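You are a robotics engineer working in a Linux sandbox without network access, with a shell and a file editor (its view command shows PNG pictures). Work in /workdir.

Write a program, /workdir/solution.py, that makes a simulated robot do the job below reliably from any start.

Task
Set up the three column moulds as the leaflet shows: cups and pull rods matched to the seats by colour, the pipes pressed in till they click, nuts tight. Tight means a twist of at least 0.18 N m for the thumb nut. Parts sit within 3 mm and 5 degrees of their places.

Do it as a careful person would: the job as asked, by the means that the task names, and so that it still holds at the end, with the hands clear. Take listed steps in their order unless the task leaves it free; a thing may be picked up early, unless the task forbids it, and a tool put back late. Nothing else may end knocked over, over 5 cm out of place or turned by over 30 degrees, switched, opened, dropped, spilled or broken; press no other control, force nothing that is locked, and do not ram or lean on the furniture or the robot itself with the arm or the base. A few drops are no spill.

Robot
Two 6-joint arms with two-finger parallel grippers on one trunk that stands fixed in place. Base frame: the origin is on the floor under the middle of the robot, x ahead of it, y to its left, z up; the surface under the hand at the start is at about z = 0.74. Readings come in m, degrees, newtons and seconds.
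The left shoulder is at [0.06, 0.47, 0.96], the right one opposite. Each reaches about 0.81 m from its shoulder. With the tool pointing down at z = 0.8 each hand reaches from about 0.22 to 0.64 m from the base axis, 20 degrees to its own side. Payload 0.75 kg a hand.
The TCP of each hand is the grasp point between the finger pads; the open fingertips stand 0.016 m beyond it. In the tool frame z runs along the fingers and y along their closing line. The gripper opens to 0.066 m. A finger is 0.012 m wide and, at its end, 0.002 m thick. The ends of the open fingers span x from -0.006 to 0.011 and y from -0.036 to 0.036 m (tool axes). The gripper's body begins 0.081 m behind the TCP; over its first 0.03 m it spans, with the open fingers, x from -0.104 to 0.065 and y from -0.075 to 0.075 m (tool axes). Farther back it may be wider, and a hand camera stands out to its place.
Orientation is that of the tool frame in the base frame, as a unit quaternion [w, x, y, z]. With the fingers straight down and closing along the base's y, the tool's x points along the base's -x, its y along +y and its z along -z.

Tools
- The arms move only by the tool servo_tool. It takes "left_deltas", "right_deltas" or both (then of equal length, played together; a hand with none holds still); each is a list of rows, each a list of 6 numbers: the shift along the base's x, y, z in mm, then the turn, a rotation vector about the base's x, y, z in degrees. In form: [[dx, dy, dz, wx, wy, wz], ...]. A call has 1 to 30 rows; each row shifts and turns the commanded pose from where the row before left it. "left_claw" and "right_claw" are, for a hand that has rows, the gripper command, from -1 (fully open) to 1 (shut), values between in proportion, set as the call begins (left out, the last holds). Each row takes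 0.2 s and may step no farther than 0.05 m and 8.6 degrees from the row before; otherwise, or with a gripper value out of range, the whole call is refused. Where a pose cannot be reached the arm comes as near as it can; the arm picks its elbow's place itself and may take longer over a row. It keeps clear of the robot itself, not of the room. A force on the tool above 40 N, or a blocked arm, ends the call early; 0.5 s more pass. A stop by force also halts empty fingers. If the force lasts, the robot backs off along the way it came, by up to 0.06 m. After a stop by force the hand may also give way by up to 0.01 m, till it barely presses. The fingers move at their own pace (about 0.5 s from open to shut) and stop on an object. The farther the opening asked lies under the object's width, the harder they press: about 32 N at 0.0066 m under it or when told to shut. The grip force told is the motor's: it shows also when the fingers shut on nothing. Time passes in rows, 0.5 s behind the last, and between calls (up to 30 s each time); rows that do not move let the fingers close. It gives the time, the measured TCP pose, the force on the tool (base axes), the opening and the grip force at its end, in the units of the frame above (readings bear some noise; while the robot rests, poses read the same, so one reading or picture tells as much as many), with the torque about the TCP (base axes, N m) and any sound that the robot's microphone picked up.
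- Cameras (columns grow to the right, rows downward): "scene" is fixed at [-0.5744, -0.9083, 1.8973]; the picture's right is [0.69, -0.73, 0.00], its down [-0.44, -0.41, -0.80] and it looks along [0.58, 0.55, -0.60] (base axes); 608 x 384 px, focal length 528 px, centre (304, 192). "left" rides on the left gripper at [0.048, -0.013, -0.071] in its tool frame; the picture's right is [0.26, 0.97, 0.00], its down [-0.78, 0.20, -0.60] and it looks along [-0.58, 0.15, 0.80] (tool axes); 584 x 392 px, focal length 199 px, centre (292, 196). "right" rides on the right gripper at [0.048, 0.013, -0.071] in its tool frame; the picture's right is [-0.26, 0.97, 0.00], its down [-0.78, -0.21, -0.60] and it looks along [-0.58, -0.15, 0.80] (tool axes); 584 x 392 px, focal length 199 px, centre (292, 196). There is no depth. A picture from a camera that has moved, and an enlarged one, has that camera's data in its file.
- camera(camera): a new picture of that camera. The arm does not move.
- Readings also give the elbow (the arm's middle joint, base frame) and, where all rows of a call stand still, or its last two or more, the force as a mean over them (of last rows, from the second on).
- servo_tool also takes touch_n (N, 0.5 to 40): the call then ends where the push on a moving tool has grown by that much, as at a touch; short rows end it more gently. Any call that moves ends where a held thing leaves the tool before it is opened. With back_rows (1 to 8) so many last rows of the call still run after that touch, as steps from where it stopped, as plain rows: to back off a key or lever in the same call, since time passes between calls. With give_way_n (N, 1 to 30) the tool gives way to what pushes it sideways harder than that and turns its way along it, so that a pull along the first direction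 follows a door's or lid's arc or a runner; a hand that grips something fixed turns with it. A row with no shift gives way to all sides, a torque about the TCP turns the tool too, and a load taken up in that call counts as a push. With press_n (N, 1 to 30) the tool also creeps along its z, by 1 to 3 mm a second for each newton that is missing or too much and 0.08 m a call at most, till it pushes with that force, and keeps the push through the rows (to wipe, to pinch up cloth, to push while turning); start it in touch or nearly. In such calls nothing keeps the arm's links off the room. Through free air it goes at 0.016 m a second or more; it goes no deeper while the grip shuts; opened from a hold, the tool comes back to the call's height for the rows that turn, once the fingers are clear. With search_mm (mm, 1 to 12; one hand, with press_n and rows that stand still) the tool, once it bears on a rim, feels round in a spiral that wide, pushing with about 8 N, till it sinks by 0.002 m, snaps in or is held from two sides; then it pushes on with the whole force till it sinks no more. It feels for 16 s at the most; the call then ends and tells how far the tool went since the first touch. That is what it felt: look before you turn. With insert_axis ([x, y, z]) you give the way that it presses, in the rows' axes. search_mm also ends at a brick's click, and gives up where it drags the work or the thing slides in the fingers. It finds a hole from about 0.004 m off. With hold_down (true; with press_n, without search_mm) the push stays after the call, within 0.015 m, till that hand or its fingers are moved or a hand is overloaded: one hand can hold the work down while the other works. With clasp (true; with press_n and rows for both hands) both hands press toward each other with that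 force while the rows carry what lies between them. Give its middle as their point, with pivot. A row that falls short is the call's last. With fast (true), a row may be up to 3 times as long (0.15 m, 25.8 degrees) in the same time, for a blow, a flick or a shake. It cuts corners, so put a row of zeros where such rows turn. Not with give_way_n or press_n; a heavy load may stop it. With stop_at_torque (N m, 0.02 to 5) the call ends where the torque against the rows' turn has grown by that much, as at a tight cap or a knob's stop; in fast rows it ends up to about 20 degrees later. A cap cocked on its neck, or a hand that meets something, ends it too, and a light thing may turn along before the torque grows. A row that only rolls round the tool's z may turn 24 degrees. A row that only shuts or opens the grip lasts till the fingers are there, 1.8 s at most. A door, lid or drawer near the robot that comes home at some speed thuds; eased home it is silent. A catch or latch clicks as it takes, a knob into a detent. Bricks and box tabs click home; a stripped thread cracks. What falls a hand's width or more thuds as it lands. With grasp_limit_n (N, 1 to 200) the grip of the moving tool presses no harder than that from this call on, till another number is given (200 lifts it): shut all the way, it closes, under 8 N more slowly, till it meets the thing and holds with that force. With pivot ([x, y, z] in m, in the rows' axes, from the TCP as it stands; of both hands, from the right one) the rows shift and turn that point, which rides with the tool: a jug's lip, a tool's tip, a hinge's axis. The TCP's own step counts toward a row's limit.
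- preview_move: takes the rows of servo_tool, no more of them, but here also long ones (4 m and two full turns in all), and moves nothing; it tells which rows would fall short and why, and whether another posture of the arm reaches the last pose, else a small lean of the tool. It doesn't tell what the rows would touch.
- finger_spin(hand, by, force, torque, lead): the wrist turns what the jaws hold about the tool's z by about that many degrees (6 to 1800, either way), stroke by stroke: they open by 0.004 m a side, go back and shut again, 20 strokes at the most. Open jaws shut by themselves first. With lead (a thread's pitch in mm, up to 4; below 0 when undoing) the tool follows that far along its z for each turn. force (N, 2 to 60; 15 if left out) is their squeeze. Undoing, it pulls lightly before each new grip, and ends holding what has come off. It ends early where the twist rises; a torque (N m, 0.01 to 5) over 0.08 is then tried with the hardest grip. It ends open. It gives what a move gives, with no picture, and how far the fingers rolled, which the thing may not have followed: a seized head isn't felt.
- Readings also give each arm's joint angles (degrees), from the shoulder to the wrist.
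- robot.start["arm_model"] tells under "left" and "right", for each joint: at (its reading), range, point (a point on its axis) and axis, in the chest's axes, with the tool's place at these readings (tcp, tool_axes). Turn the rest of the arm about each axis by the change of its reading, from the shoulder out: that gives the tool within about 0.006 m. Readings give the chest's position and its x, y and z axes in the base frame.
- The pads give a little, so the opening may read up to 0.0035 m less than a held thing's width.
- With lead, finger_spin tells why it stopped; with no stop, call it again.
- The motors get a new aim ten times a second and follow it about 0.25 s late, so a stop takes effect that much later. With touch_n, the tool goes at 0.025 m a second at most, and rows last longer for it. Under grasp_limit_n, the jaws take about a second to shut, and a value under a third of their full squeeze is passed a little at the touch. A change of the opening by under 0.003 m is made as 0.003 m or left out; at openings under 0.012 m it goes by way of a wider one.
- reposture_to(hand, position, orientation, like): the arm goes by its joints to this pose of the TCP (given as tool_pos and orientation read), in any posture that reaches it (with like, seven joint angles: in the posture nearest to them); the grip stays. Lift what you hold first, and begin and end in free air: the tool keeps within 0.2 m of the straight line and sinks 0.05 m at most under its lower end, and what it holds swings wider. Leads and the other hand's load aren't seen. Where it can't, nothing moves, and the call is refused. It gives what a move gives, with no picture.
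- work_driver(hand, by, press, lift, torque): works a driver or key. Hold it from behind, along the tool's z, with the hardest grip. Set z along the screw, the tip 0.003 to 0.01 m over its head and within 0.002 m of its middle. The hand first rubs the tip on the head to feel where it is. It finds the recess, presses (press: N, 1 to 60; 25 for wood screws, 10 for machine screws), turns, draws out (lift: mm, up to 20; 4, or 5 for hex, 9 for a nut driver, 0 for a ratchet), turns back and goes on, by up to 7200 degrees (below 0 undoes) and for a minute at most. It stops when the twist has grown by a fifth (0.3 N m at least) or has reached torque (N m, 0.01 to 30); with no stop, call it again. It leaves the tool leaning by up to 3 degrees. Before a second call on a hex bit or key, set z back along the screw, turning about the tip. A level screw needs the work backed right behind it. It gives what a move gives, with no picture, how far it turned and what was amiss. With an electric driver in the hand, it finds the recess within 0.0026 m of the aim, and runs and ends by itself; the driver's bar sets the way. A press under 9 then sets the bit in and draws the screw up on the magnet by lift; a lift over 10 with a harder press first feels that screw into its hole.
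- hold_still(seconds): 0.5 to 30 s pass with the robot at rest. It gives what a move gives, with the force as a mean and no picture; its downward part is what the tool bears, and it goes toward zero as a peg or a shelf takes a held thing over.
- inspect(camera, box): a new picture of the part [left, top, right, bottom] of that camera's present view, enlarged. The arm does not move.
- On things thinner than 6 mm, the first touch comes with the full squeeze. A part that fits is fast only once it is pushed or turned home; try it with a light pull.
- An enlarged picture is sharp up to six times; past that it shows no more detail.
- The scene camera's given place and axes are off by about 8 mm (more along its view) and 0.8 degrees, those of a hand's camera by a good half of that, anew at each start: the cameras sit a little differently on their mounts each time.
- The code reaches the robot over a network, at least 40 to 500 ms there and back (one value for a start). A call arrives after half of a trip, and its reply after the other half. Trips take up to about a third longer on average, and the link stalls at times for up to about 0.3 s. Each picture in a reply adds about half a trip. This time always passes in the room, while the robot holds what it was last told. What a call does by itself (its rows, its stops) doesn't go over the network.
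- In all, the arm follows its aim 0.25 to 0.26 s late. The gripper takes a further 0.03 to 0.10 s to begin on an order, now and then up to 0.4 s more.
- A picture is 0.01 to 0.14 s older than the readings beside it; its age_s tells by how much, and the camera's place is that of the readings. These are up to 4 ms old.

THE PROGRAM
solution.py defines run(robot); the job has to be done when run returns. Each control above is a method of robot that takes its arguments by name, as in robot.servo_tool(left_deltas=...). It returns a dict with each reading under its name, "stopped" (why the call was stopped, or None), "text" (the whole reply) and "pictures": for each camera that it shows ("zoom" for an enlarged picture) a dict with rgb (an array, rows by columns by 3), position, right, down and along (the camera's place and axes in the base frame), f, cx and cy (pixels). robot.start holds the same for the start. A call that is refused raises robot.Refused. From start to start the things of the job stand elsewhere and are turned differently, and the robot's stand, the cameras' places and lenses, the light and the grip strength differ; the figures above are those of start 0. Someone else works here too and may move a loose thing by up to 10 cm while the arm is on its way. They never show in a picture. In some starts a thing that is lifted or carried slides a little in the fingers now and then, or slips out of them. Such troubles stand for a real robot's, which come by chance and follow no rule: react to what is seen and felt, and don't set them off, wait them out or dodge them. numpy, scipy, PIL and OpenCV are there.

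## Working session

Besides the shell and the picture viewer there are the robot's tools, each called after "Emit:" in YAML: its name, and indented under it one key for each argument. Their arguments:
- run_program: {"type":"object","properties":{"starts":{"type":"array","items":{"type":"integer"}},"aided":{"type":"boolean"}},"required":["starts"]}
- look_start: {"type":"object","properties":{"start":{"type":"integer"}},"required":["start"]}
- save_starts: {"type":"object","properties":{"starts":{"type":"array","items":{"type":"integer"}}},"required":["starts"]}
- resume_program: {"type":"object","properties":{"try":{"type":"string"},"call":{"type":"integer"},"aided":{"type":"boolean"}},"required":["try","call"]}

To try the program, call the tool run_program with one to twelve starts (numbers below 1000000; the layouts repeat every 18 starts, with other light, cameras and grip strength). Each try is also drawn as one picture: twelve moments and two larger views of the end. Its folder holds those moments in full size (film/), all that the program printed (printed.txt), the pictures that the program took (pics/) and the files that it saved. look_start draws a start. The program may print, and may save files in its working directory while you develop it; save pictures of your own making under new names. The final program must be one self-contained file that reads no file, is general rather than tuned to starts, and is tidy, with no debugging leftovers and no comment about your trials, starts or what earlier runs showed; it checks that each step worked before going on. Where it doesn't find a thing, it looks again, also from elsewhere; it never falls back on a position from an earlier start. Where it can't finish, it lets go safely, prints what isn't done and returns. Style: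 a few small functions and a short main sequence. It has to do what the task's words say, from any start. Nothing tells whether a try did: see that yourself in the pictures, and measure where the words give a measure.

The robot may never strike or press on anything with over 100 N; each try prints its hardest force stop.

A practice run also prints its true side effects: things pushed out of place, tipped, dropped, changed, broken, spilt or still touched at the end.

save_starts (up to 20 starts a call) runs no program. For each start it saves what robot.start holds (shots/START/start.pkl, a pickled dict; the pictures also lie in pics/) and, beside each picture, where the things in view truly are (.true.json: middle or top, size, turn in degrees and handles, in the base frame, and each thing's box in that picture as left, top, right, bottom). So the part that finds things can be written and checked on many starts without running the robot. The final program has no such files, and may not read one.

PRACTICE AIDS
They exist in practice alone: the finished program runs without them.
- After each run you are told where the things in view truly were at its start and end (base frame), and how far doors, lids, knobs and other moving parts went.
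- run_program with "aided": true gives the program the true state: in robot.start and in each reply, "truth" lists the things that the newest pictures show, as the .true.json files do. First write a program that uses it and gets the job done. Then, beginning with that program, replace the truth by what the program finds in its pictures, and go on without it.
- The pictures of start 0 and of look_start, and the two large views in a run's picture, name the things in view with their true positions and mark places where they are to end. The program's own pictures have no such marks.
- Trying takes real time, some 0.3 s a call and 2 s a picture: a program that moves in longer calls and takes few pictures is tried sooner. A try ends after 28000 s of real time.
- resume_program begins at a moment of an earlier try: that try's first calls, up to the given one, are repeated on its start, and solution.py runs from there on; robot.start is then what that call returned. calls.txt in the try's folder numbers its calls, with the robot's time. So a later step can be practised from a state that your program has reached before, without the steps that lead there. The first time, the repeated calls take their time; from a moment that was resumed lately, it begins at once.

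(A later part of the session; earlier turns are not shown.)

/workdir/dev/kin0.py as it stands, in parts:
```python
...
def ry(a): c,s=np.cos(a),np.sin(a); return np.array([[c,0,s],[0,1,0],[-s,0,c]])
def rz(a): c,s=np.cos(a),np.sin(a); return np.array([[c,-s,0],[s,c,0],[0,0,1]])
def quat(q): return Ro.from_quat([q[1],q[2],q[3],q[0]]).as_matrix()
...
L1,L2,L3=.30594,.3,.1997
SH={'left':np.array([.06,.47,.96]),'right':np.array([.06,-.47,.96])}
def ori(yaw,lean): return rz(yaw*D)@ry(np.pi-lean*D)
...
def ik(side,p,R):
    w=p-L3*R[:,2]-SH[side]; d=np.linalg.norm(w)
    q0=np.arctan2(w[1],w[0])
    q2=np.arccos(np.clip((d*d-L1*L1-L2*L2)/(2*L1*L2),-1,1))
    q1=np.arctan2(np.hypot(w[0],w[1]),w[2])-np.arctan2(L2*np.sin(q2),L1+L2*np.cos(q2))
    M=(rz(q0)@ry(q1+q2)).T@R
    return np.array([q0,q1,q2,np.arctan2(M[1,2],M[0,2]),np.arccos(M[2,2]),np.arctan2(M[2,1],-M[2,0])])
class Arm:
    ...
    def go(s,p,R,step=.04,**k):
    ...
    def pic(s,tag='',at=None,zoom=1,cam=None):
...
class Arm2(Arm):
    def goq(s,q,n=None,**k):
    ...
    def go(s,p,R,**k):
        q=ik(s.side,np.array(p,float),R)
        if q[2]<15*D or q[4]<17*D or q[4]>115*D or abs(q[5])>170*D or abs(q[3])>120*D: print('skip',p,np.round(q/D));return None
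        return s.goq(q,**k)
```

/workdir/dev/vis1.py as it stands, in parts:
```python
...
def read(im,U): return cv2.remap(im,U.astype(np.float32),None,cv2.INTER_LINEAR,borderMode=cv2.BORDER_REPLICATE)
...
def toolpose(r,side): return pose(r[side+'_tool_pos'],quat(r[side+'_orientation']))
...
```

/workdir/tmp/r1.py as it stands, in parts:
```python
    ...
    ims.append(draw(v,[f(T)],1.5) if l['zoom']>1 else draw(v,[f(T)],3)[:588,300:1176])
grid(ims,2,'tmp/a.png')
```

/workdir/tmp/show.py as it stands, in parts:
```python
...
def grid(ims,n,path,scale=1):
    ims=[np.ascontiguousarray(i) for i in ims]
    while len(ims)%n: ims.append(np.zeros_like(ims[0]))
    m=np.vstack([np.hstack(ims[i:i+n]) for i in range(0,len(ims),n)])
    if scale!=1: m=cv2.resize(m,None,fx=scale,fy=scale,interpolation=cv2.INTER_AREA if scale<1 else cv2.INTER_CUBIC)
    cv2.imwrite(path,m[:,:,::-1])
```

```bash
cd /workdir; cat > tmp/fr2.py <<'E'
import sys;sys.path[:0]=['dev','tmp']
from vis1 import *
from scipy.optimize import least_squares
np.set_printoptions(suppress=True,linewidth=220,precision=2)
def jac(side,q):
    A0=rz(q[0]);A=A0@ry(q[1]);B=A@ry(q[2]);C=B@rz(q[3]);E=C@ry(q[4]);R=E@rz(q[5])
    s=SH[side];e=s+L1*A[:,2];w=e+L2*B[:,2];p=w+L3*R[:,2]
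    return np.array([np.r_[np.cross(a,p-o),a] for o,a in [(s,A0[:,2]),(s,A[:,1]),(e,B[:,1]),(w,C[:,2]),(w,E[:,1]),(w,R[:,2])]]).T
for st in ('12','5','3'):
  log=pickle.load(open(f'runs/006_start{st}/log.pkl','rb'))
  s0=pickle.load(open(f'shots/{st}/start.pkl','rb'))
  for side in ('right','left'):
    M=[l for l in log if l['kind']=='move' and l['side']==side]
    def data(x):
        E=[];Tq=[];Dd=[];Q=[]
        for l in M:
            c=ik(side,l['cp']+x[:3]/1000,l['cR']@cv2.Rodrigues(x[3:6]*D)[0]);T=toolpose(l['r'],side);q=ik(side,T[:3,3],T[:3,:3])
            E.append((c-q)/D);Tq.append(-jac(side,q).T@np.r_[l['r'][side+'_force'],l['r'][side+'_torque']]);Dd.append((ik(side,l['cp'],l['cR'])-l['q0'])/D);Q.append(q/D)
        return np.array(E),np.array(Tq),np.array(Dd),np.array(Q)
    def res(x):
        E,Tq,Dd,Q=data(x);return (E-Tq*x[6:12]).ravel()
    x=least_squares(res,np.zeros(12),loss='soft_l1',f_scale=.2).x
    E,Tq,Dd,Q=data(x)
    print(st,side,'off',x[:6],'deg/Nm',x[6:],'res',res(x).reshape(-1,6).std(0),'R0',Ro.from_matrix(quat(s0[side+'_orientation']).T@ori(0,0)).as_rotvec()/D)
    print('    ',' | '.join(' '.join('%5.2f(%.2f)'%(E[k,j].mean(),E[k,j].std()) for k in (Dd[:,j]>3,Dd[:,j]<-3)) for j in range(6)))
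    if st=='12' and side=='right':
        for e,t,d,q in zip(E,Tq,Dd,Q): print(d.round(0),e,t,q.round(0))
E
python3 tmp/fr2.py
```

```text
12 right off [ 0.19  0.17  7.33 -1.18 -0.54 -0.02] deg/Nm [-0.02  0.26  0.17  0.3   0.02  4.94] res [0.28 0.68 0.42 0.29 0.32 0.24] R0 [-1.15 -0.57  0.46]
      0.22(0.12) -0.24(0.12) | -0.25(0.26) -1.31(0.30) | -0.00(0.31) -0.95(0.40) |  0.19(0.23) -0.31(0.19) | -0.11(0.27) -0.42(0.32) |  0.42(0.24) -0.48(0.15)
[ 0. -1.  8.  0. -7.  0.] [-0.03 -1.31 -0.45 -0.02 -0.   -0.16] [-0.34  0.79  3.09 -0.12  2.06 -0.05] [61. 31. 59.  0. 92. 61.]
[ -19.   21.  -17.   -0.   -5. -140.] [-0.13 -0.83 -0.09 -0.25 -0.86 -0.62] [ 0.21 -1.32 -3.17  0.01 -2.56 -0.07] [ 42.  54.  38.   1.  91. -79.]
[ -8. -18.  34.  20. -18.  -7.] [-0.28 -1.72  0.09  0.3  -0.17 -0.42] [ 0.62  0.03  2.55 -0.15  1.91 -0.05] [ 34.  36.  73.  20.  72. -86.]
[ 10.   6. -13. -22.  12.  30.] [ 0.23 -0.08 -1.21 -0.41 -0.12  0.66] [-0.01 -1.11 -3.   -0.02 -1.84  0.07] [ 43.  40.  61.  -1.  83. -58.]
[-2.  1.  0.  1. -0. -0.] [ 0.06 -0.23 -0.77 -0.16 -0.37  0.26] [ 0.35 -0.46 -2.1   0.19 -1.43  0.04] [ 41.  41.  61.  -0.  83. -58.]
[-2.  0.  0. -0. -1. -1.] [-0.05 -0.21 -0.46 -0.24 -0.15 -0.24] [-0.12  0.41 -0.18 -0.14 -0.41 -0.07] [ 39.  41.  61.  -1.  82. -58.]
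[  2. -16.  16.   4.  -9.  42.] [ 0.28 -1.48  0.05 -0.13 -0.26  0.6 ] [0.33 0.46 2.67 0.18 1.72 0.11] [ 40.  26.  77.   3.  72. -18.]
[ -2.  15. -21.  10.  10. 119.] [-0.37 -0.43 -0.51  0.28 -0.56  0.13] [-0.14 -0.79 -2.35  0.25 -1.65  0.09] [ 40.  40.  57.  11.  81. 104.]
[  7.  12. -28. -14.  19. -34.] [ 0.06 -0.33 -0.99 -0.13 -0.15 -0.65] [-0.05 -1.92 -3.56 -0.12 -2.86 -0.06] [47. 51. 29. -2. 99. 70.]
[-1.  2. -1. -2.  2.  1.] [-0.38 -0.62 -0.38 -0.03 -0.5   0.13] [ 0.38 -2.2  -3.72 -0.03 -2.92  0.11] [ 46.  53.  28.  -4. 101.  70.]
[ 2. -2. -3. -1. -0. -2.] [ 0.12 -2.44 -0.13  0.08 -0.69 -0.5 ] [ 0.38 -2.13 -0.99  0.    0.23 -0.12] [ 47.  53.  24.  -5. 101.  69.]
[  -0.   -4.   12.    7.   -6. -115.] [-0.21 -1.55 -0.65  0.02  0.12 -0.47] [ 0.03  1.53  3.77 -0.06  3.17 -0.07] [ 46.  50.  33.   4.  98. -46.]
[-19. -24.  43.  15. -20. -34.] [-0.16 -1.49  0.1   0.05 -0.51 -0.51] [ 0.41  0.13  2.35 -0.14  1.63 -0.04] [ 28.  25.  76.  18.  78. -80.]
[  5.  -1.   5.  -9. -14.  50.] [ 0.32 -1.17 -0.32 -0.44 -0.2   0.67] [ 0.14  0.26  2.59 -0.12  1.65  0.09] [ 32.  23.  83.  10.  63. -32.]
[ 0. -1.  0. -2.  0.  1.] [ 0.53 -1.1  -0.45 -0.29  0.05  0.32] [0.36 0.04 2.27 0.01 1.59 0.05] [ 32.  22.  83.   8.  63. -31.]
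[ 1.  0.  0. -0.  1.  0.] [ 0.52 -1.02 -0.47 -0.41 -0.33  0.38] [-0.08 -0.65 -0.37  0.01  0.07  0.03] [ 33.  22.  83.   8.  64. -31.]
[ -4.  16. -18.  17.  10. 127.] [-0.34 -0.2  -0.83  0.64 -0.34  0.13] [-0.31 -0.63 -2.62  0.49 -1.73  0.13] [31. 36. 67. 21. 73. 98.]
[ 19. -16.  25. -26. -18. -86.] [ 0.36 -1.43  0.34 -0.29 -0.88 -0.34] [ 0.29 -0.19  2.32  0.03  1.55 -0.07] [48. 21. 90. -1. 56. 11.]
[-10.  18. -38.   6.  32. -80.] [-0.04 -0.11 -1.37 -0.2   0.12 -0.45] [-0.29 -0.96 -2.77 -0.01 -1.92 -0.07] [ 39.  40.  52.   4.  90. -68.]
[-3. -1. -1.  1.  1.  0.] [-0.1  -0.74 -1.41  0.26  0.19  0.07] [-0.25 -1.5  -2.18  0.02 -1.09 -0.02] [ 36.  40.  51.   4.  91. -68.]
[ 1.  1. -2. -0.  0. -1.] [ 0.44 -0.34 -1.04 -0.3  -0.22 -0.26] [-0.05 -1.1  -3.06  0.12 -2.16 -0.12] [ 37.  40.  49.   5.  92. -68.]
[ 23. -25.  48. -24. -35. 127.] [ 0.38 -1.22  0.23 -0.66 -0.4   0.78] [-0.26 -0.11  1.92  0.23  1.21  0.09] [ 60.  15.  98. -20.  53.  57.]
[-5.  7. -4. -8.  5. 24.] [-0.34  0.01 -1.15 -0.22 -0.08  0.47] [ 0.64 -0.63 -2.27 -0.26 -1.19  0.05] [ 56.  20.  95. -29.  58.  82.]
[ -7.   1. -16.  17.  12. -31.] [-0.18 -0.03 -1.61  0.36  0.55 -0.43] [ 0.12 -1.03 -2.34 -0.23 -1.14 -0.1 ] [ 49.  21.  79. -12.  70.  52.]
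[ -3.   5.  16. -16. -22.  20.] [-0.27 -0.07 -0.01 -0.3  -0.59  0.11] [-0.25  1.28  1.29  0.16  0.29  0.  ] [ 46.  26.  94. -27.  48.  72.]
[  0.   2. -13.  28.  22. -27.] [-0.08 -0.05 -0.99  0.3  -0.01 -0.54] [ 0.17 -0.61 -2.48  0.1  -1.46 -0.07] [46. 28. 81.  0. 71. 46.]
[  7.   1.  25. -21. -31.  33.] [ 0.13 -0.15  0.32 -0.4  -0.85  0.31] [ 0.09  0.86  1.12  0.13  0.29 -0.  ] [ 53.  28. 106. -21.  40.  78.]
[ -8. -13. -22.  21.  40. -34.] [-0.4  -1.27 -0.62  0.3  -0.3  -0.7 ] [ 0.17 -1.48 -1.21  0.09 -0.01 -0.12] [45. 17. 84.  0. 80. 45.]
[-23.  -1.   2.  -7.  -8.  -1.] [-0.41 -0.86 -0.31  0.05 -0.39 -0.23] [-0.16  0.44  2.5   0.05  1.45  0.03] [22. 15. 86. -7. 72. 44.]
[26. -4. -6.  7. 17.  4.] [ 0.09 -0.88 -1.09  0.18 -0.07  0.3 ] [ 0.05 -1.65 -0.97  0.15  0.36  0.1 ] [48. 12. 81.  0. 88. 48.]
[-28. -20.  15.   0.   5. -28.] [-0.12 -0.76  0.27  0.03 -0.21 -0.14] [-0.13  0.14  1.8  -0.1   1.1  -0.06] [20. -8. 94.  1. 94. 20.]
12 left off [ 1.86 -1.35  7.37  0.96 -0.83 -0.07] deg/Nm [0.03 0.35 0.22 0.3  0.04 4.07] res [0.19 0.8  0.44 0.28 0.35 0.28] R0 [ 0.92 -0.92 -0.23]
      0.11(0.18) -0.05(0.19) | -0.29(0.31) -1.64(0.45) |  0.14(0.42) -1.07(0.50) |  0.24(0.16) -0.27(0.23) | -0.08(0.29) -0.42(0.36) |  0.44(0.29) -0.44(0.25)
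5 right off [ 0.53  0.41 10.41 -1.36 -0.53  0.16] deg/Nm [ 0.05  0.2   0.13  0.59 -0.06  2.92] res [0.33 0.74 0.46 0.35 0.3  0.3 ] R0 [-1.26 -0.8   0.57]
      0.18(0.13) -0.35(0.27) | -0.23(0.30) -1.41(0.43) |  0.20(0.35) -1.02(0.65) |  0.36(0.35) -0.29(0.14) | -0.06(0.40) -0.40(0.29) |  0.34(0.24) -0.36(0.29)
5 left off [ 1.09 -0.74  0.94  0.25 -0.79  0.1 ] deg/Nm [ 0.15  0.17  0.21 -0.1  -0.06  5.15] res [0.23 0.76 0.26 0.29 0.39 0.29] R0 [ 0.46 -1.03 -0.  ]
      0.21(0.13) -0.22(0.07) | -0.17(0.11) -1.44(0.37) |  0.34(0.30) -0.90(0.21) |  0.33(0.17) -0.28(0.22) | -0.05(0.12) -0.70(0.31) |  0.52(0.17) -0.40(0.36)Traceback (most recent call last):
  File "/workdir/tmp/fr2.py", line 10, in <module>
    log=pickle.load(open(f'runs/006_start{st}/log.pkl','rb'))
                    ~~~~^^^^^^^^^^^^^^^^^^^^^^^^^^^^^^^^^^^^
FileNotFoundError: [Errno 2] No such file or directory: 'runs/006_start3/log.pkl'
```

```bash
cd /workdir
cat > solution.py <<'E'
import sys; sys.path.insert(0,'/workdir/dev')
from kin0 import *
def run(robot):
    log=[]
    R=Arm2(robot,'right',log);L=Arm2(robot,'left',log)
    for A in (R,L): A.R=ori(0,0)
    L.go([.3,.42,1.05],ori(0,0))
    def stair(A,p,O,tag):
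        q=ik(A.side,np.array(p),O);st=np.array([.1,.2,.2,.1,.1,.15])*D
        A.goq(q-25*st);A.goq(q)
        for k in list(range(1,7))+list(range(5,-16,-1))+list(range(-14,4)):
            A.goq(q+k*st);log[-1]['tag']=tag
        r=robot.hold_still(seconds=5);log.append(dict(kind='hold',r=r))
    stair(R,[.42,-.15,.95],ori(30,10),'A')
    stair(R,[.50,-.07,.98],ori(40,15),'B')
    t=R.last['t']
    r=robot.reposture_to(hand='right',position=[.36,-.14,1.0],orientation=[0,0,1,0]);print(r['text'][:700],t)
    R.p=np.array([.36,-.14,1.0]);R.R=ori(0,0);R.last=r
    L.go([.36,.12,1.09],ori(-90,45))
    for yaw in (0,45,90,135,180):
        R.go([.36,-.14,1.0],ori(yaw,0));L.pic();log[-1]['other']=R.last
    R.go([.36,-.14,1.0],ori(90,0),right_claw=1);R.go([.36,-.14,1.0],ori(0,0));L.pic();log[-1]['other']=R.last
    R.go([.36,-.14,1.0],ori(90,0));L.pic();log[-1]['other']=R.last
    pickle.dump(log,open('log.pkl','wb'))
E
```

```text
(no output)
```

Emit:
run_program:
  starts: [12,7]

```text
start 12: the program ran to its end; ended at 134 s after 114 calls; force stops 0; side effects: none; picture: runs/007_start12/film.png
truly, at the start (base frame, m): column mould base middle [0.505, -0.107, 0.803], turned -91.0 degrees; pink base cup middle [0.369, -0.076, 0.756], turned 90.0 degrees; pink pull rod middle [0.607, -0.426, 0.833], turned 88.0 degrees; pouring collar middle [0.367, 0.127, 0.761], turned 90.0 degrees; yellow base cup middle [0.369, -0.156, 0.756], turned 90.0 degrees; yellow pull rod middle [0.387, -0.42, 0.833], turned 88.0 degrees; pouring collar middle [0.459, 0.127, 0.761], turned 90.0 degrees; blue base cup middle [0.369, 0.004, 0.756], turned 90.0 degrees; blue pull rod middle [0.497, -0.423, 0.833], turned 88.0 degrees; pouring collar middle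 [0.551, 0.127, 0.761], turned 90.0 degrees; wooden brace middle [0.5, -0.345, 0.749], turned 178.0 degrees; mould pipe middle [0.367, 0.209, 0.804], turned 90.0 degrees; mould pipe middle [0.467, 0.223, 0.766], turned 99.0 degrees; mould pipe middle [0.551, 0.209, 0.804], turned 90.0 degrees; thumb nut middle [0.292, -0.238, 0.749], turned 174.0 degrees; thumb nut middle [0.393, -0.228, 0.753], turned 90.0 degrees
truly, at the end (base frame, m): column mould base middle [0.505, -0.107, 0.803], turned -91.0 degrees; pink base cup middle [0.369, -0.076, 0.756], turned 90.0 degrees; pink pull rod middle [0.607, -0.426, 0.833], turned 88.0 degrees; pouring collar middle [0.367, 0.127, 0.761], turned 90.0 degrees; yellow base cup middle [0.369, -0.156, 0.756], turned 90.0 degrees; yellow pull rod middle [0.387, -0.42, 0.833], turned 88.0 degrees; pouring collar middle [0.459, 0.127, 0.761], turned 90.0 degrees; blue base cup middle [0.369, 0.004, 0.756], turned 90.0 degrees; blue pull rod middle [0.497, -0.423, 0.833], turned 88.0 degrees; pouring collar middle [0.551, 0.127, 0.761], turned 90.0 degrees; wooden brace middle [0.5, -0.345, 0.749], turned 178.0 degrees; mould pipe middle [0.367, 0.209, 0.804], turned 90.0 degrees; mould pipe middle [0.467, 0.223, 0.766], turned 99.0 degrees; mould pipe middle [0.551, 0.209, 0.804], turned 90.0 degrees; thumb nut middle [0.292, -0.238, 0.749], turned 174.0 degrees; thumb nut middle [0.393, -0.228, 0.753], turned 90.0 degrees
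t: 107.9
left_tool_pos: [0.3013, 0.4181, 1.0548]
left_orientation: [-0.004, 0.001, 1.0, 0.0]
left_force: [-0.1, -1.2, -0.1]
left_torque: [0.0, -0.01, 0.04]
left_opening: 0.066
left_gripper_force: 0.1
left_joint angles: [12.1, -20.8, 0.0, 112.2, 0.1, 89.2, 11.9]
left_elbow: [0.0101, 0.481, 1.262]
right_tool_pos: [0.3627, -0.1406, 0.9864]
right_orientation: [-0.011, -0.002, 1.0, -0.011]
right_force: [7.1, 6.7, 0.8]
right_torque: [0.01, -0.1, 0.1]
right_opening: 0.066
right_gripper_force: 0.1
right_joint angles: [47.4, 19.4, 0.0, 77.7, 0.1, 84.6, 47.1]
right_elbow: [0.165, -0.3549, 1.2231]
chest position: [0.0001, 0.0001, 0.96]
chest axes: [[1.0, 0.0, 0.0], [0.0, 1.0, 0.0], [0.0, 0.0, 1.0]] 100.5

start 7: the program ran to its end; ended at 155 s after 114 calls; force stops 0; side effects: none; picture: runs/007_start7/film.png
truly, at the start (base frame, m): column mould base middle [0.51, -0.111, 0.803], turned -92.0 degrees; pink base cup middle [0.369, -0.076, 0.756], turned 90.0 degrees; pink pull rod middle [0.565, -0.417, 0.833], turned 92.0 degrees; pouring collar middle [0.373, 0.14, 0.761], turned 84.0 degrees; yellow base cup middle [0.369, -0.156, 0.756], turned 90.0 degrees; yellow pull rod middle [0.345, -0.425, 0.833], turned 92.0 degrees; pouring collar middle [0.464, 0.131, 0.761], turned 84.0 degrees; blue base cup middle [0.369, 0.004, 0.756], turned 90.0 degrees; blue pull rod middle [0.506, -0.419, 0.833], turned -1.0 degrees; pouring collar middle [0.556, 0.122, 0.761], turned 84.0 degrees; wooden brace middle [0.452, -0.343, 0.749], turned -178.0 degrees; mould pipe middle [0.381, 0.222, 0.804], turned 84.0 degrees; mould pipe middle [0.462, 0.207, 0.766], turned 170.0 degrees; mould pipe middle [0.564, 0.204, 0.804], turned 84.0 degrees; thumb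 nut middle [0.294, -0.137, 0.749], turned -93.0 degrees; thumb nut middle [0.393, -0.228, 0.753], turned 90.0 degrees
truly, at the end (base frame, m): column mould base middle [0.51, -0.111, 0.803], turned -92.0 degrees; pink base cup middle [0.369, -0.076, 0.756], turned 90.0 degrees; pink pull rod middle [0.565, -0.417, 0.833], turned 92.0 degrees; pouring collar middle [0.373, 0.14, 0.761], turned 84.0 degrees; yellow base cup middle [0.369, -0.156, 0.756], turned 90.0 degrees; yellow pull rod middle [0.345, -0.425, 0.833], turned 92.0 degrees; pouring collar middle [0.464, 0.131, 0.761], turned 84.0 degrees; blue base cup middle [0.369, 0.004, 0.756], turned 90.0 degrees; blue pull rod middle [0.506, -0.419, 0.833], turned -1.0 degrees; pouring collar middle [0.556, 0.122, 0.761], turned 84.0 degrees; wooden brace middle [0.452, -0.343, 0.749], turned -178.0 degrees; mould pipe middle [0.381, 0.222, 0.804], turned 84.0 degrees; mould pipe middle [0.462, 0.207, 0.766], turned 170.0 degrees; mould pipe middle [0.564, 0.204, 0.804], turned 84.0 degrees; thumb nut middle [0.294, -0.137, 0.749], turned -93.0 degrees; thumb nut middle [0.393, -0.228, 0.753], turned 90.0 degrees
t: 124.8
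left_tool_pos: [0.2974, 0.4179, 1.0536]
left_orientation: [-0.007, 0.002, 1.0, 0.002]
left_force: [0.3, -0.3, -0.4]
left_torque: [-0.01, -0.04, 0.01]
left_opening: 0.066
left_gripper_force: 0.1
left_joint angles: [12.4, -21.4, 0.0, 112.8, 0.0, 89.4, 12.1]
left_elbow: [0.0072, 0.482, 1.261]
right_tool_pos: [0.3615, -0.1398, 0.9864]
right_orientation: [-0.011, -0.003, 1.0, -0.011]
right_force: [7.1, 6.9, 1.6]
right_torque: [0.0, 0.04, 0.04]
right_opening: 0.066
right_gripper_force: 0.1
right_joint angles: [47.6, 19.4, 0.0, 77.7, 0.1, 84.8, 47.2]
right_elbow: [0.1652, -0.3551, 1.2231]
chest position: [0.0, -0.0001, 0.9601]
chest axes: [[1.0, 0.0, 0.0], [0.0, 1.0, 0.0], [0.0, 0.0, 1.0]] 117.0
```

```bash
cd /workdir; cat > tmp/st.py <<'E'
import sys;sys.path[:0]=['dev','tmp']
from vis1 import *;from show import grid
np.set_printoptions(suppress=True,linewidth=220,precision=2)
ims=[]
for st in ('12','7'):
  log=pickle.load(open(f'runs/007_start{st}/log.pkl','rb'))
  for tag in 'AB':
    L=[l for l in log if l.get('tag')==tag]
    C=np.array([ik('right',l['cp'],l['cR']) for l in L])/D;Q=np.array([ik('right',*(lambda T:(T[:3,3],T[:3,:3]))(toolpose(l['r'],'right'))) for l in L])/D
    row=[]
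    for j in range(6):
        im=np.full((300,300,3),255,np.uint8);c0=C[:,j].mean();s=250/np.ptp(C[:,j])
        pts=np.c_[150+(C[:,j]-c0)*s,150-(Q[:,j]-Q[:,j].mean())*s].astype(int)
        cv2.polylines(im,[pts],False,(0,0,255));[cv2.circle(im,tuple(p),2,(255,0,0),-1) for p in pts]
        cv2.putText(im,f'{st}{tag} q{j} span {np.ptp(C[:,j]):.1f} q={Q[0,j]:.0f}',(5,15),0,.5,(0,0,0));cv2.rectangle(im,(0,0),(299,299),(0,0,0));row.append(im)
    ims+=row
  H=[i for i,l in enumerate(log) if l['kind']=='hold']
  for i in H: print(log[i-1]['r']['right_tool_pos'],log[i]['r']['right_tool_pos'])
grid(ims,6,'tmp/a.png')
log=pickle.load(open(f'runs/007_start12/log.pkl','rb'))
grid([l['P']['rgb'] for l in log if l['kind']=='pic'],3,'tmp/b.png')
E
python3 tmp/st.py
```

```text
[0.4158, -0.153, 0.9472] [0.4148, -0.1531, 0.9456]
[0.4959, -0.072, 0.9702] [0.4954, -0.0715, 0.9682]
[0.4155, -0.1515, 0.9464] [0.4148, -0.1518, 0.9443]
[0.4974, -0.0706, 0.9682] [0.4962, -0.0711, 0.9678]
```

View /workdir/tmp/a.png

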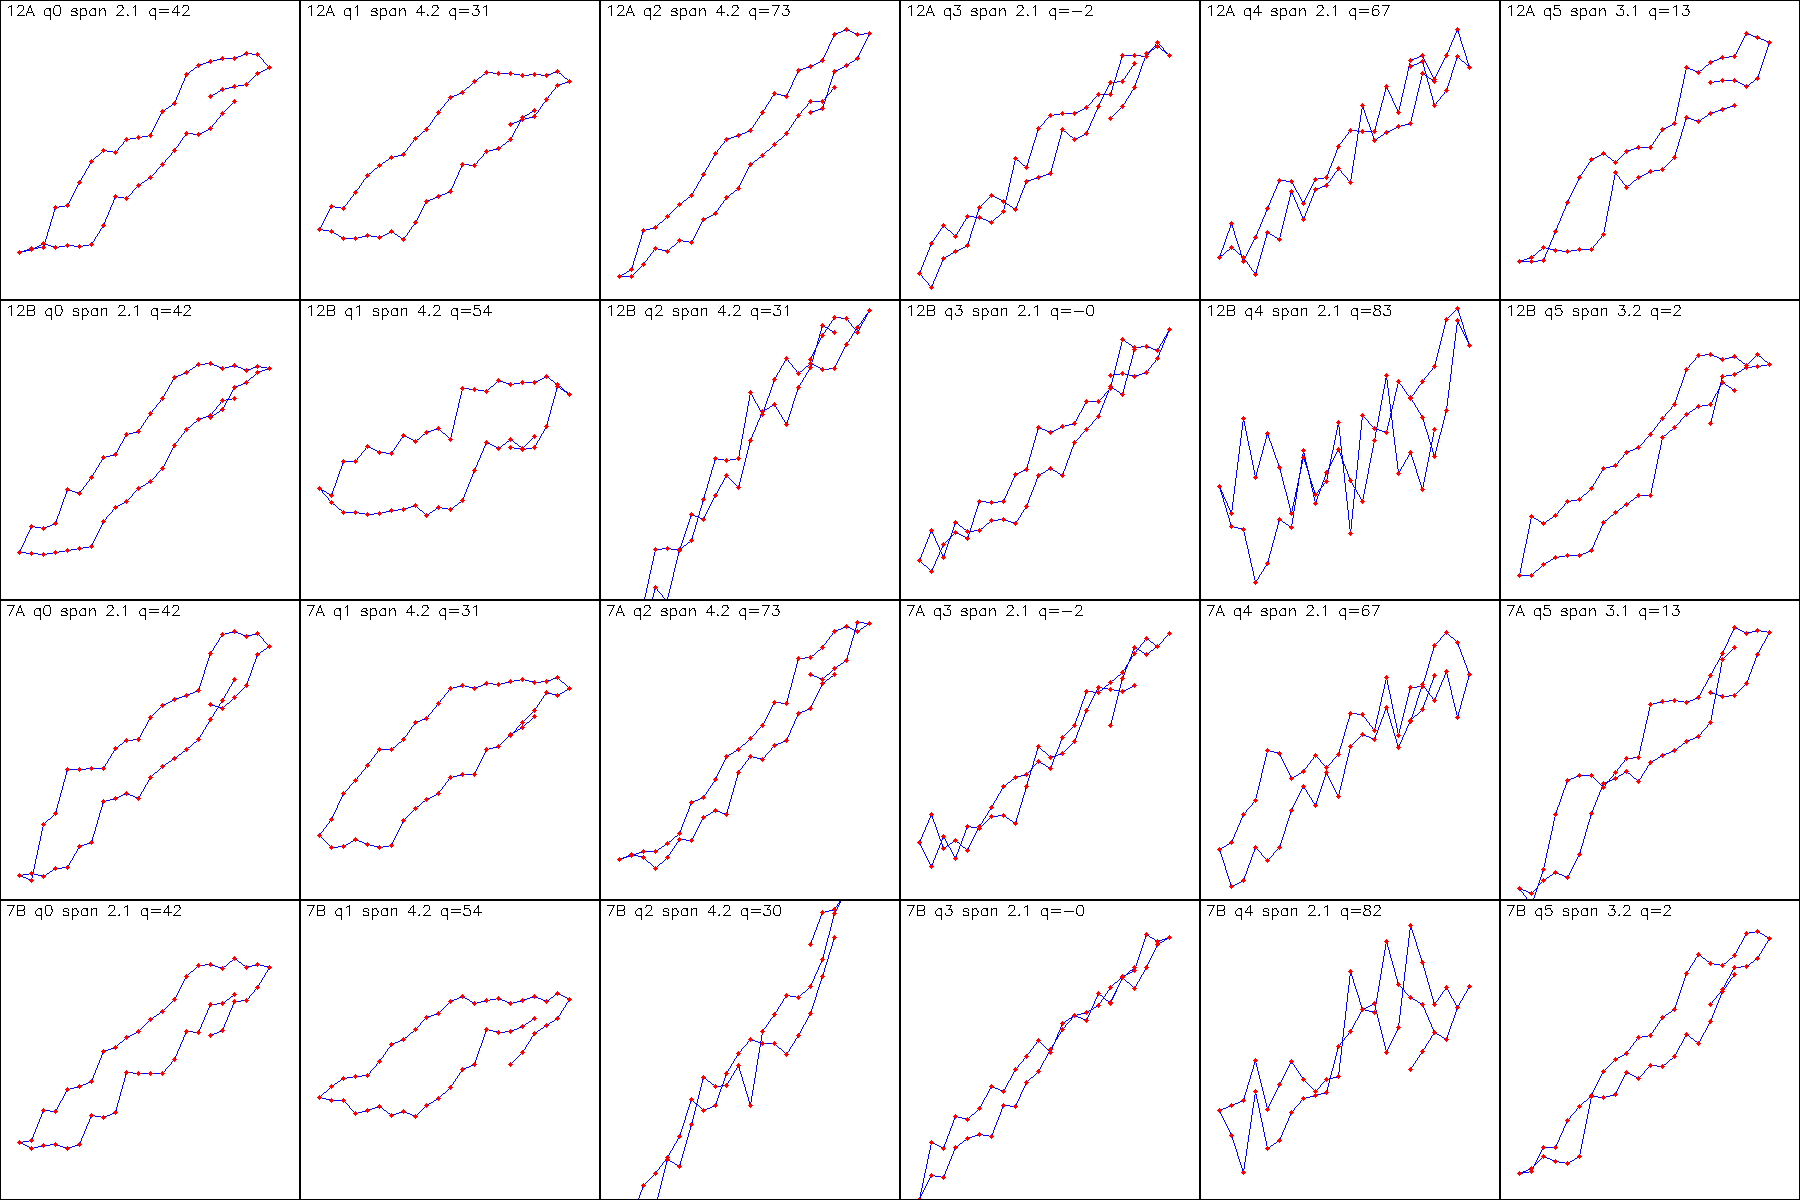

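View /workdir/tmp/b.png

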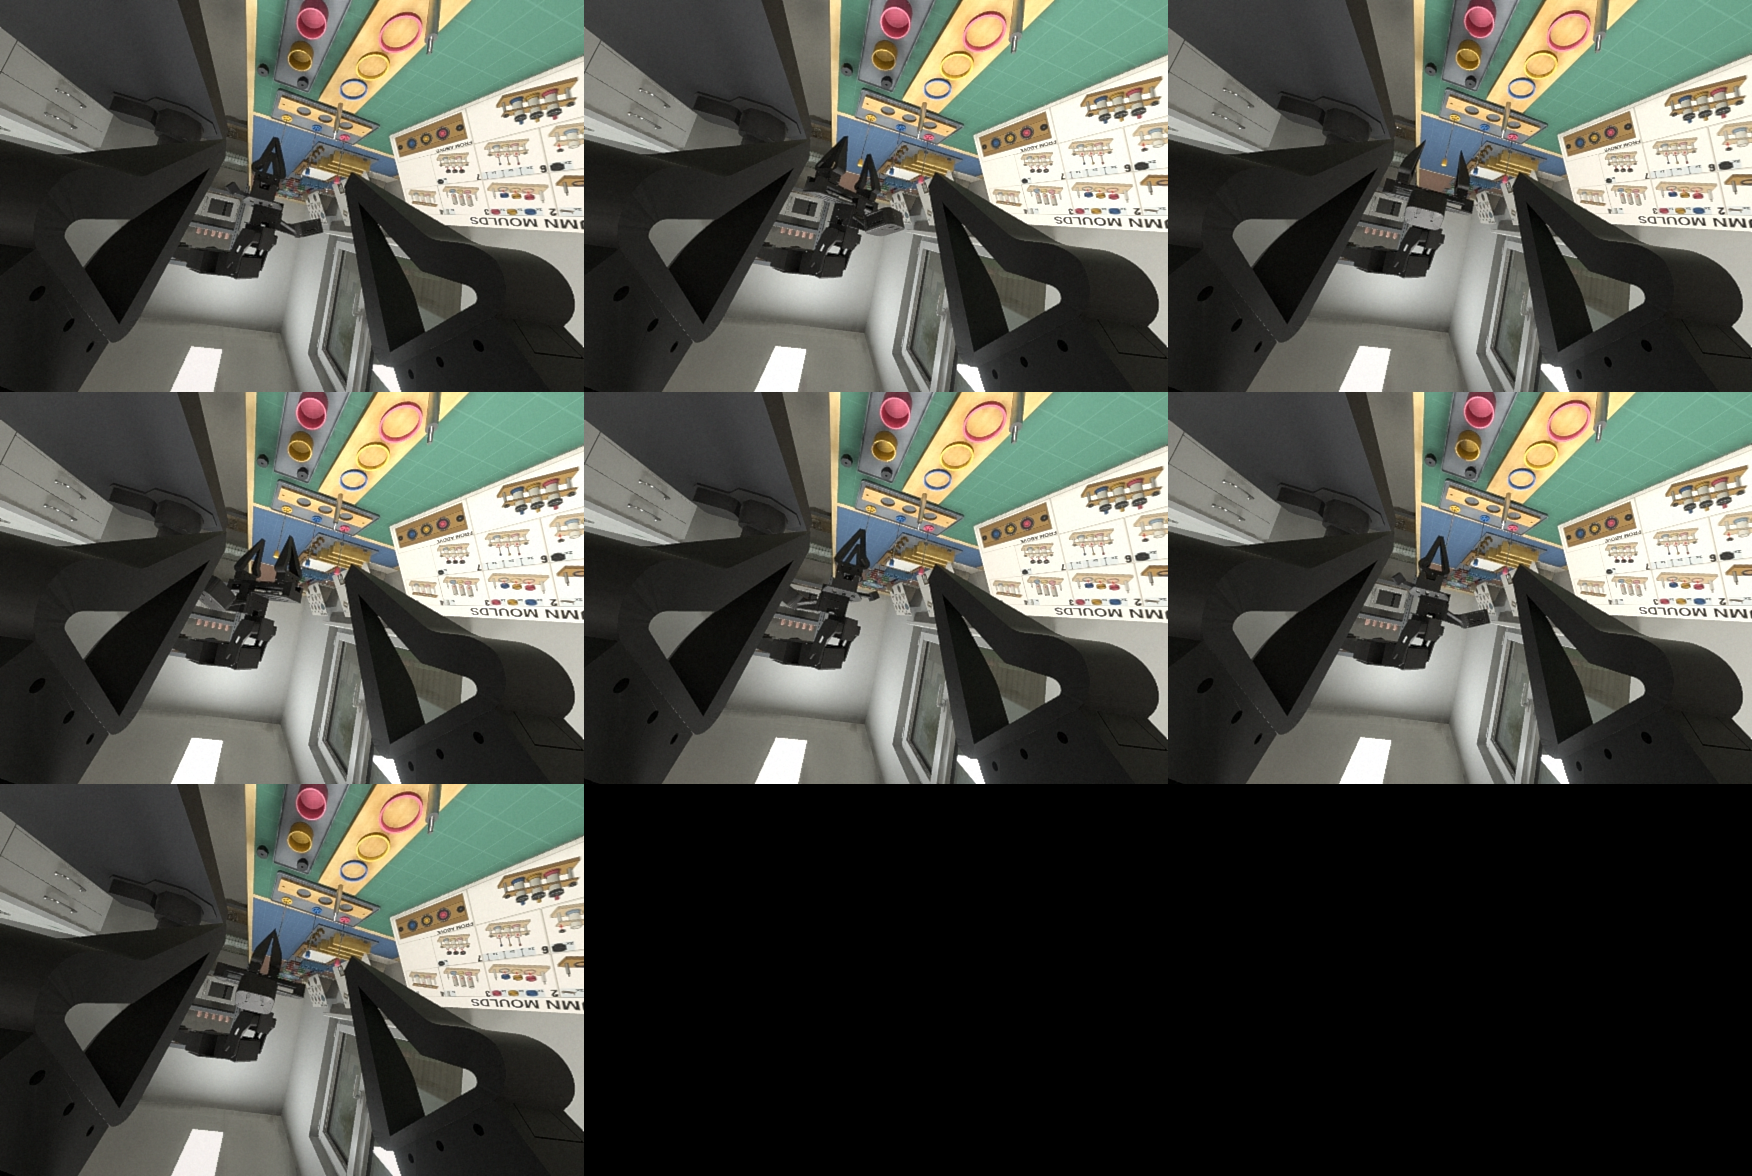

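```bash
cd /workdir; cat > solution.py <<'E'
import sys; sys.path.insert(0,'/workdir/dev')
from kin0 import *
def run(robot):
    log=[]
    R=Arm2(robot,'right',log);L=Arm2(robot,'left',log)
    for A in (R,L): A.R=ori(0,0)
    L.go([.3,.42,1.05],ori(0,0))
    out=open('o.txt','w')
    def watch(tag,n=6):
        print(tag,file=out)
        for i in range(n+1):
            r=robot.hold_still(seconds=.5 if i<n else 4) if i else R.last
            print('  %.1f'%r['t'],np.round((np.array(r['right_tool_pos'])-R.p)*1000,1),np.round(Ro.from_matrix(quat(r['right_orientation'])@R.R.T).as_rotvec()/D,2),r['right_joint angles'],r['right_force'],file=out)
    O=ori(40,15);p=np.array([.49,-.08,.98])
    R.go(p+[0,0,.04],O);watch('big')
    R.go(p,O);watch('down 40')
    for k in range(3):
        p=p+[.001,-.001,0];R.go(p,O);watch('tang 1.4',4)
    for k in range(3):
        p=p+[.001,.001,0];R.go(p,O);watch('rad 1.4',4)
    for k in range(3):
        p=p+[0,0,-.002];R.go(p,O);watch('down 2',4)
    R.go(p+[0,0,.03],O);watch('up 30')
    R.go([.36,-.2,1.0],ori(0,0),right_claw=.5)
    for by,kw in ((90,{}),(360,dict(lead=1))):
        r=robot.finger_spin(hand='right',by=by,**kw);print(R.last['t'],r['text'],file=out);R.last=r
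    r=robot.preview_move(right_deltas=[[300,200,0,0,0,0]]);print(r,file=out)
    out.close()
E
```

```text
(no output)
```

Emit:
run_program:
  starts: [12]

```text
start 12: the program ran to its end; ended at 131 s after 71 calls; force stops 0; side effects: none; picture: runs/008_start12/film.png
truly, at the start (base frame, m): column mould base middle [0.505, -0.107, 0.803], turned -91.0 degrees; pink base cup middle [0.369, -0.076, 0.756], turned 90.0 degrees; pink pull rod middle [0.607, -0.426, 0.833], turned 88.0 degrees; pouring collar middle [0.367, 0.127, 0.761], turned 90.0 degrees; yellow base cup middle [0.369, -0.156, 0.756], turned 90.0 degrees; yellow pull rod middle [0.387, -0.42, 0.833], turned 88.0 degrees; pouring collar middle [0.459, 0.127, 0.761], turned 90.0 degrees; blue base cup middle [0.369, 0.004, 0.756], turned 90.0 degrees; blue pull rod middle [0.497, -0.423, 0.833], turned 88.0 degrees; pouring collar middle [0.551, 0.127, 0.761], turned 90.0 degrees; wooden brace middle [0.5, -0.345, 0.749], turned 178.0 degrees; mould pipe middle [0.367, 0.209, 0.804], turned 90.0 degrees; mould pipe middle [0.467, 0.223, 0.766], turned 99.0 degrees; mould pipe middle [0.551, 0.209, 0.804], turned 90.0 degrees; thumb nut middle [0.292, -0.238, 0.749], turned 174.0 degrees; thumb nut middle [0.393, -0.228, 0.753], turned 90.0 degrees
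truly, at the end (base frame, m): column mould base middle [0.505, -0.107, 0.803], turned -91.0 degrees; pink base cup middle [0.369, -0.076, 0.756], turned 90.0 degrees; pink pull rod middle [0.607, -0.426, 0.833], turned 88.0 degrees; pouring collar middle [0.367, 0.127, 0.761], turned 90.0 degrees; yellow base cup middle [0.369, -0.156, 0.756], turned 90.0 degrees; yellow pull rod middle [0.387, -0.42, 0.833], turned 88.0 degrees; pouring collar middle [0.459, 0.127, 0.761], turned 90.0 degrees; blue base cup middle [0.369, 0.004, 0.756], turned 90.0 degrees; blue pull rod middle [0.497, -0.423, 0.833], turned 88.0 degrees; pouring collar middle [0.551, 0.127, 0.761], turned 90.0 degrees; wooden brace middle [0.5, -0.345, 0.749], turned 178.0 degrees; mould pipe middle [0.367, 0.209, 0.804], turned 90.0 degrees; mould pipe middle [0.467, 0.223, 0.766], turned 99.0 degrees; mould pipe middle [0.551, 0.209, 0.804], turned 90.0 degrees; thumb nut middle [0.292, -0.238, 0.749], turned 174.0 degrees; thumb nut middle [0.393, -0.228, 0.753], turned 90.0 degrees
```

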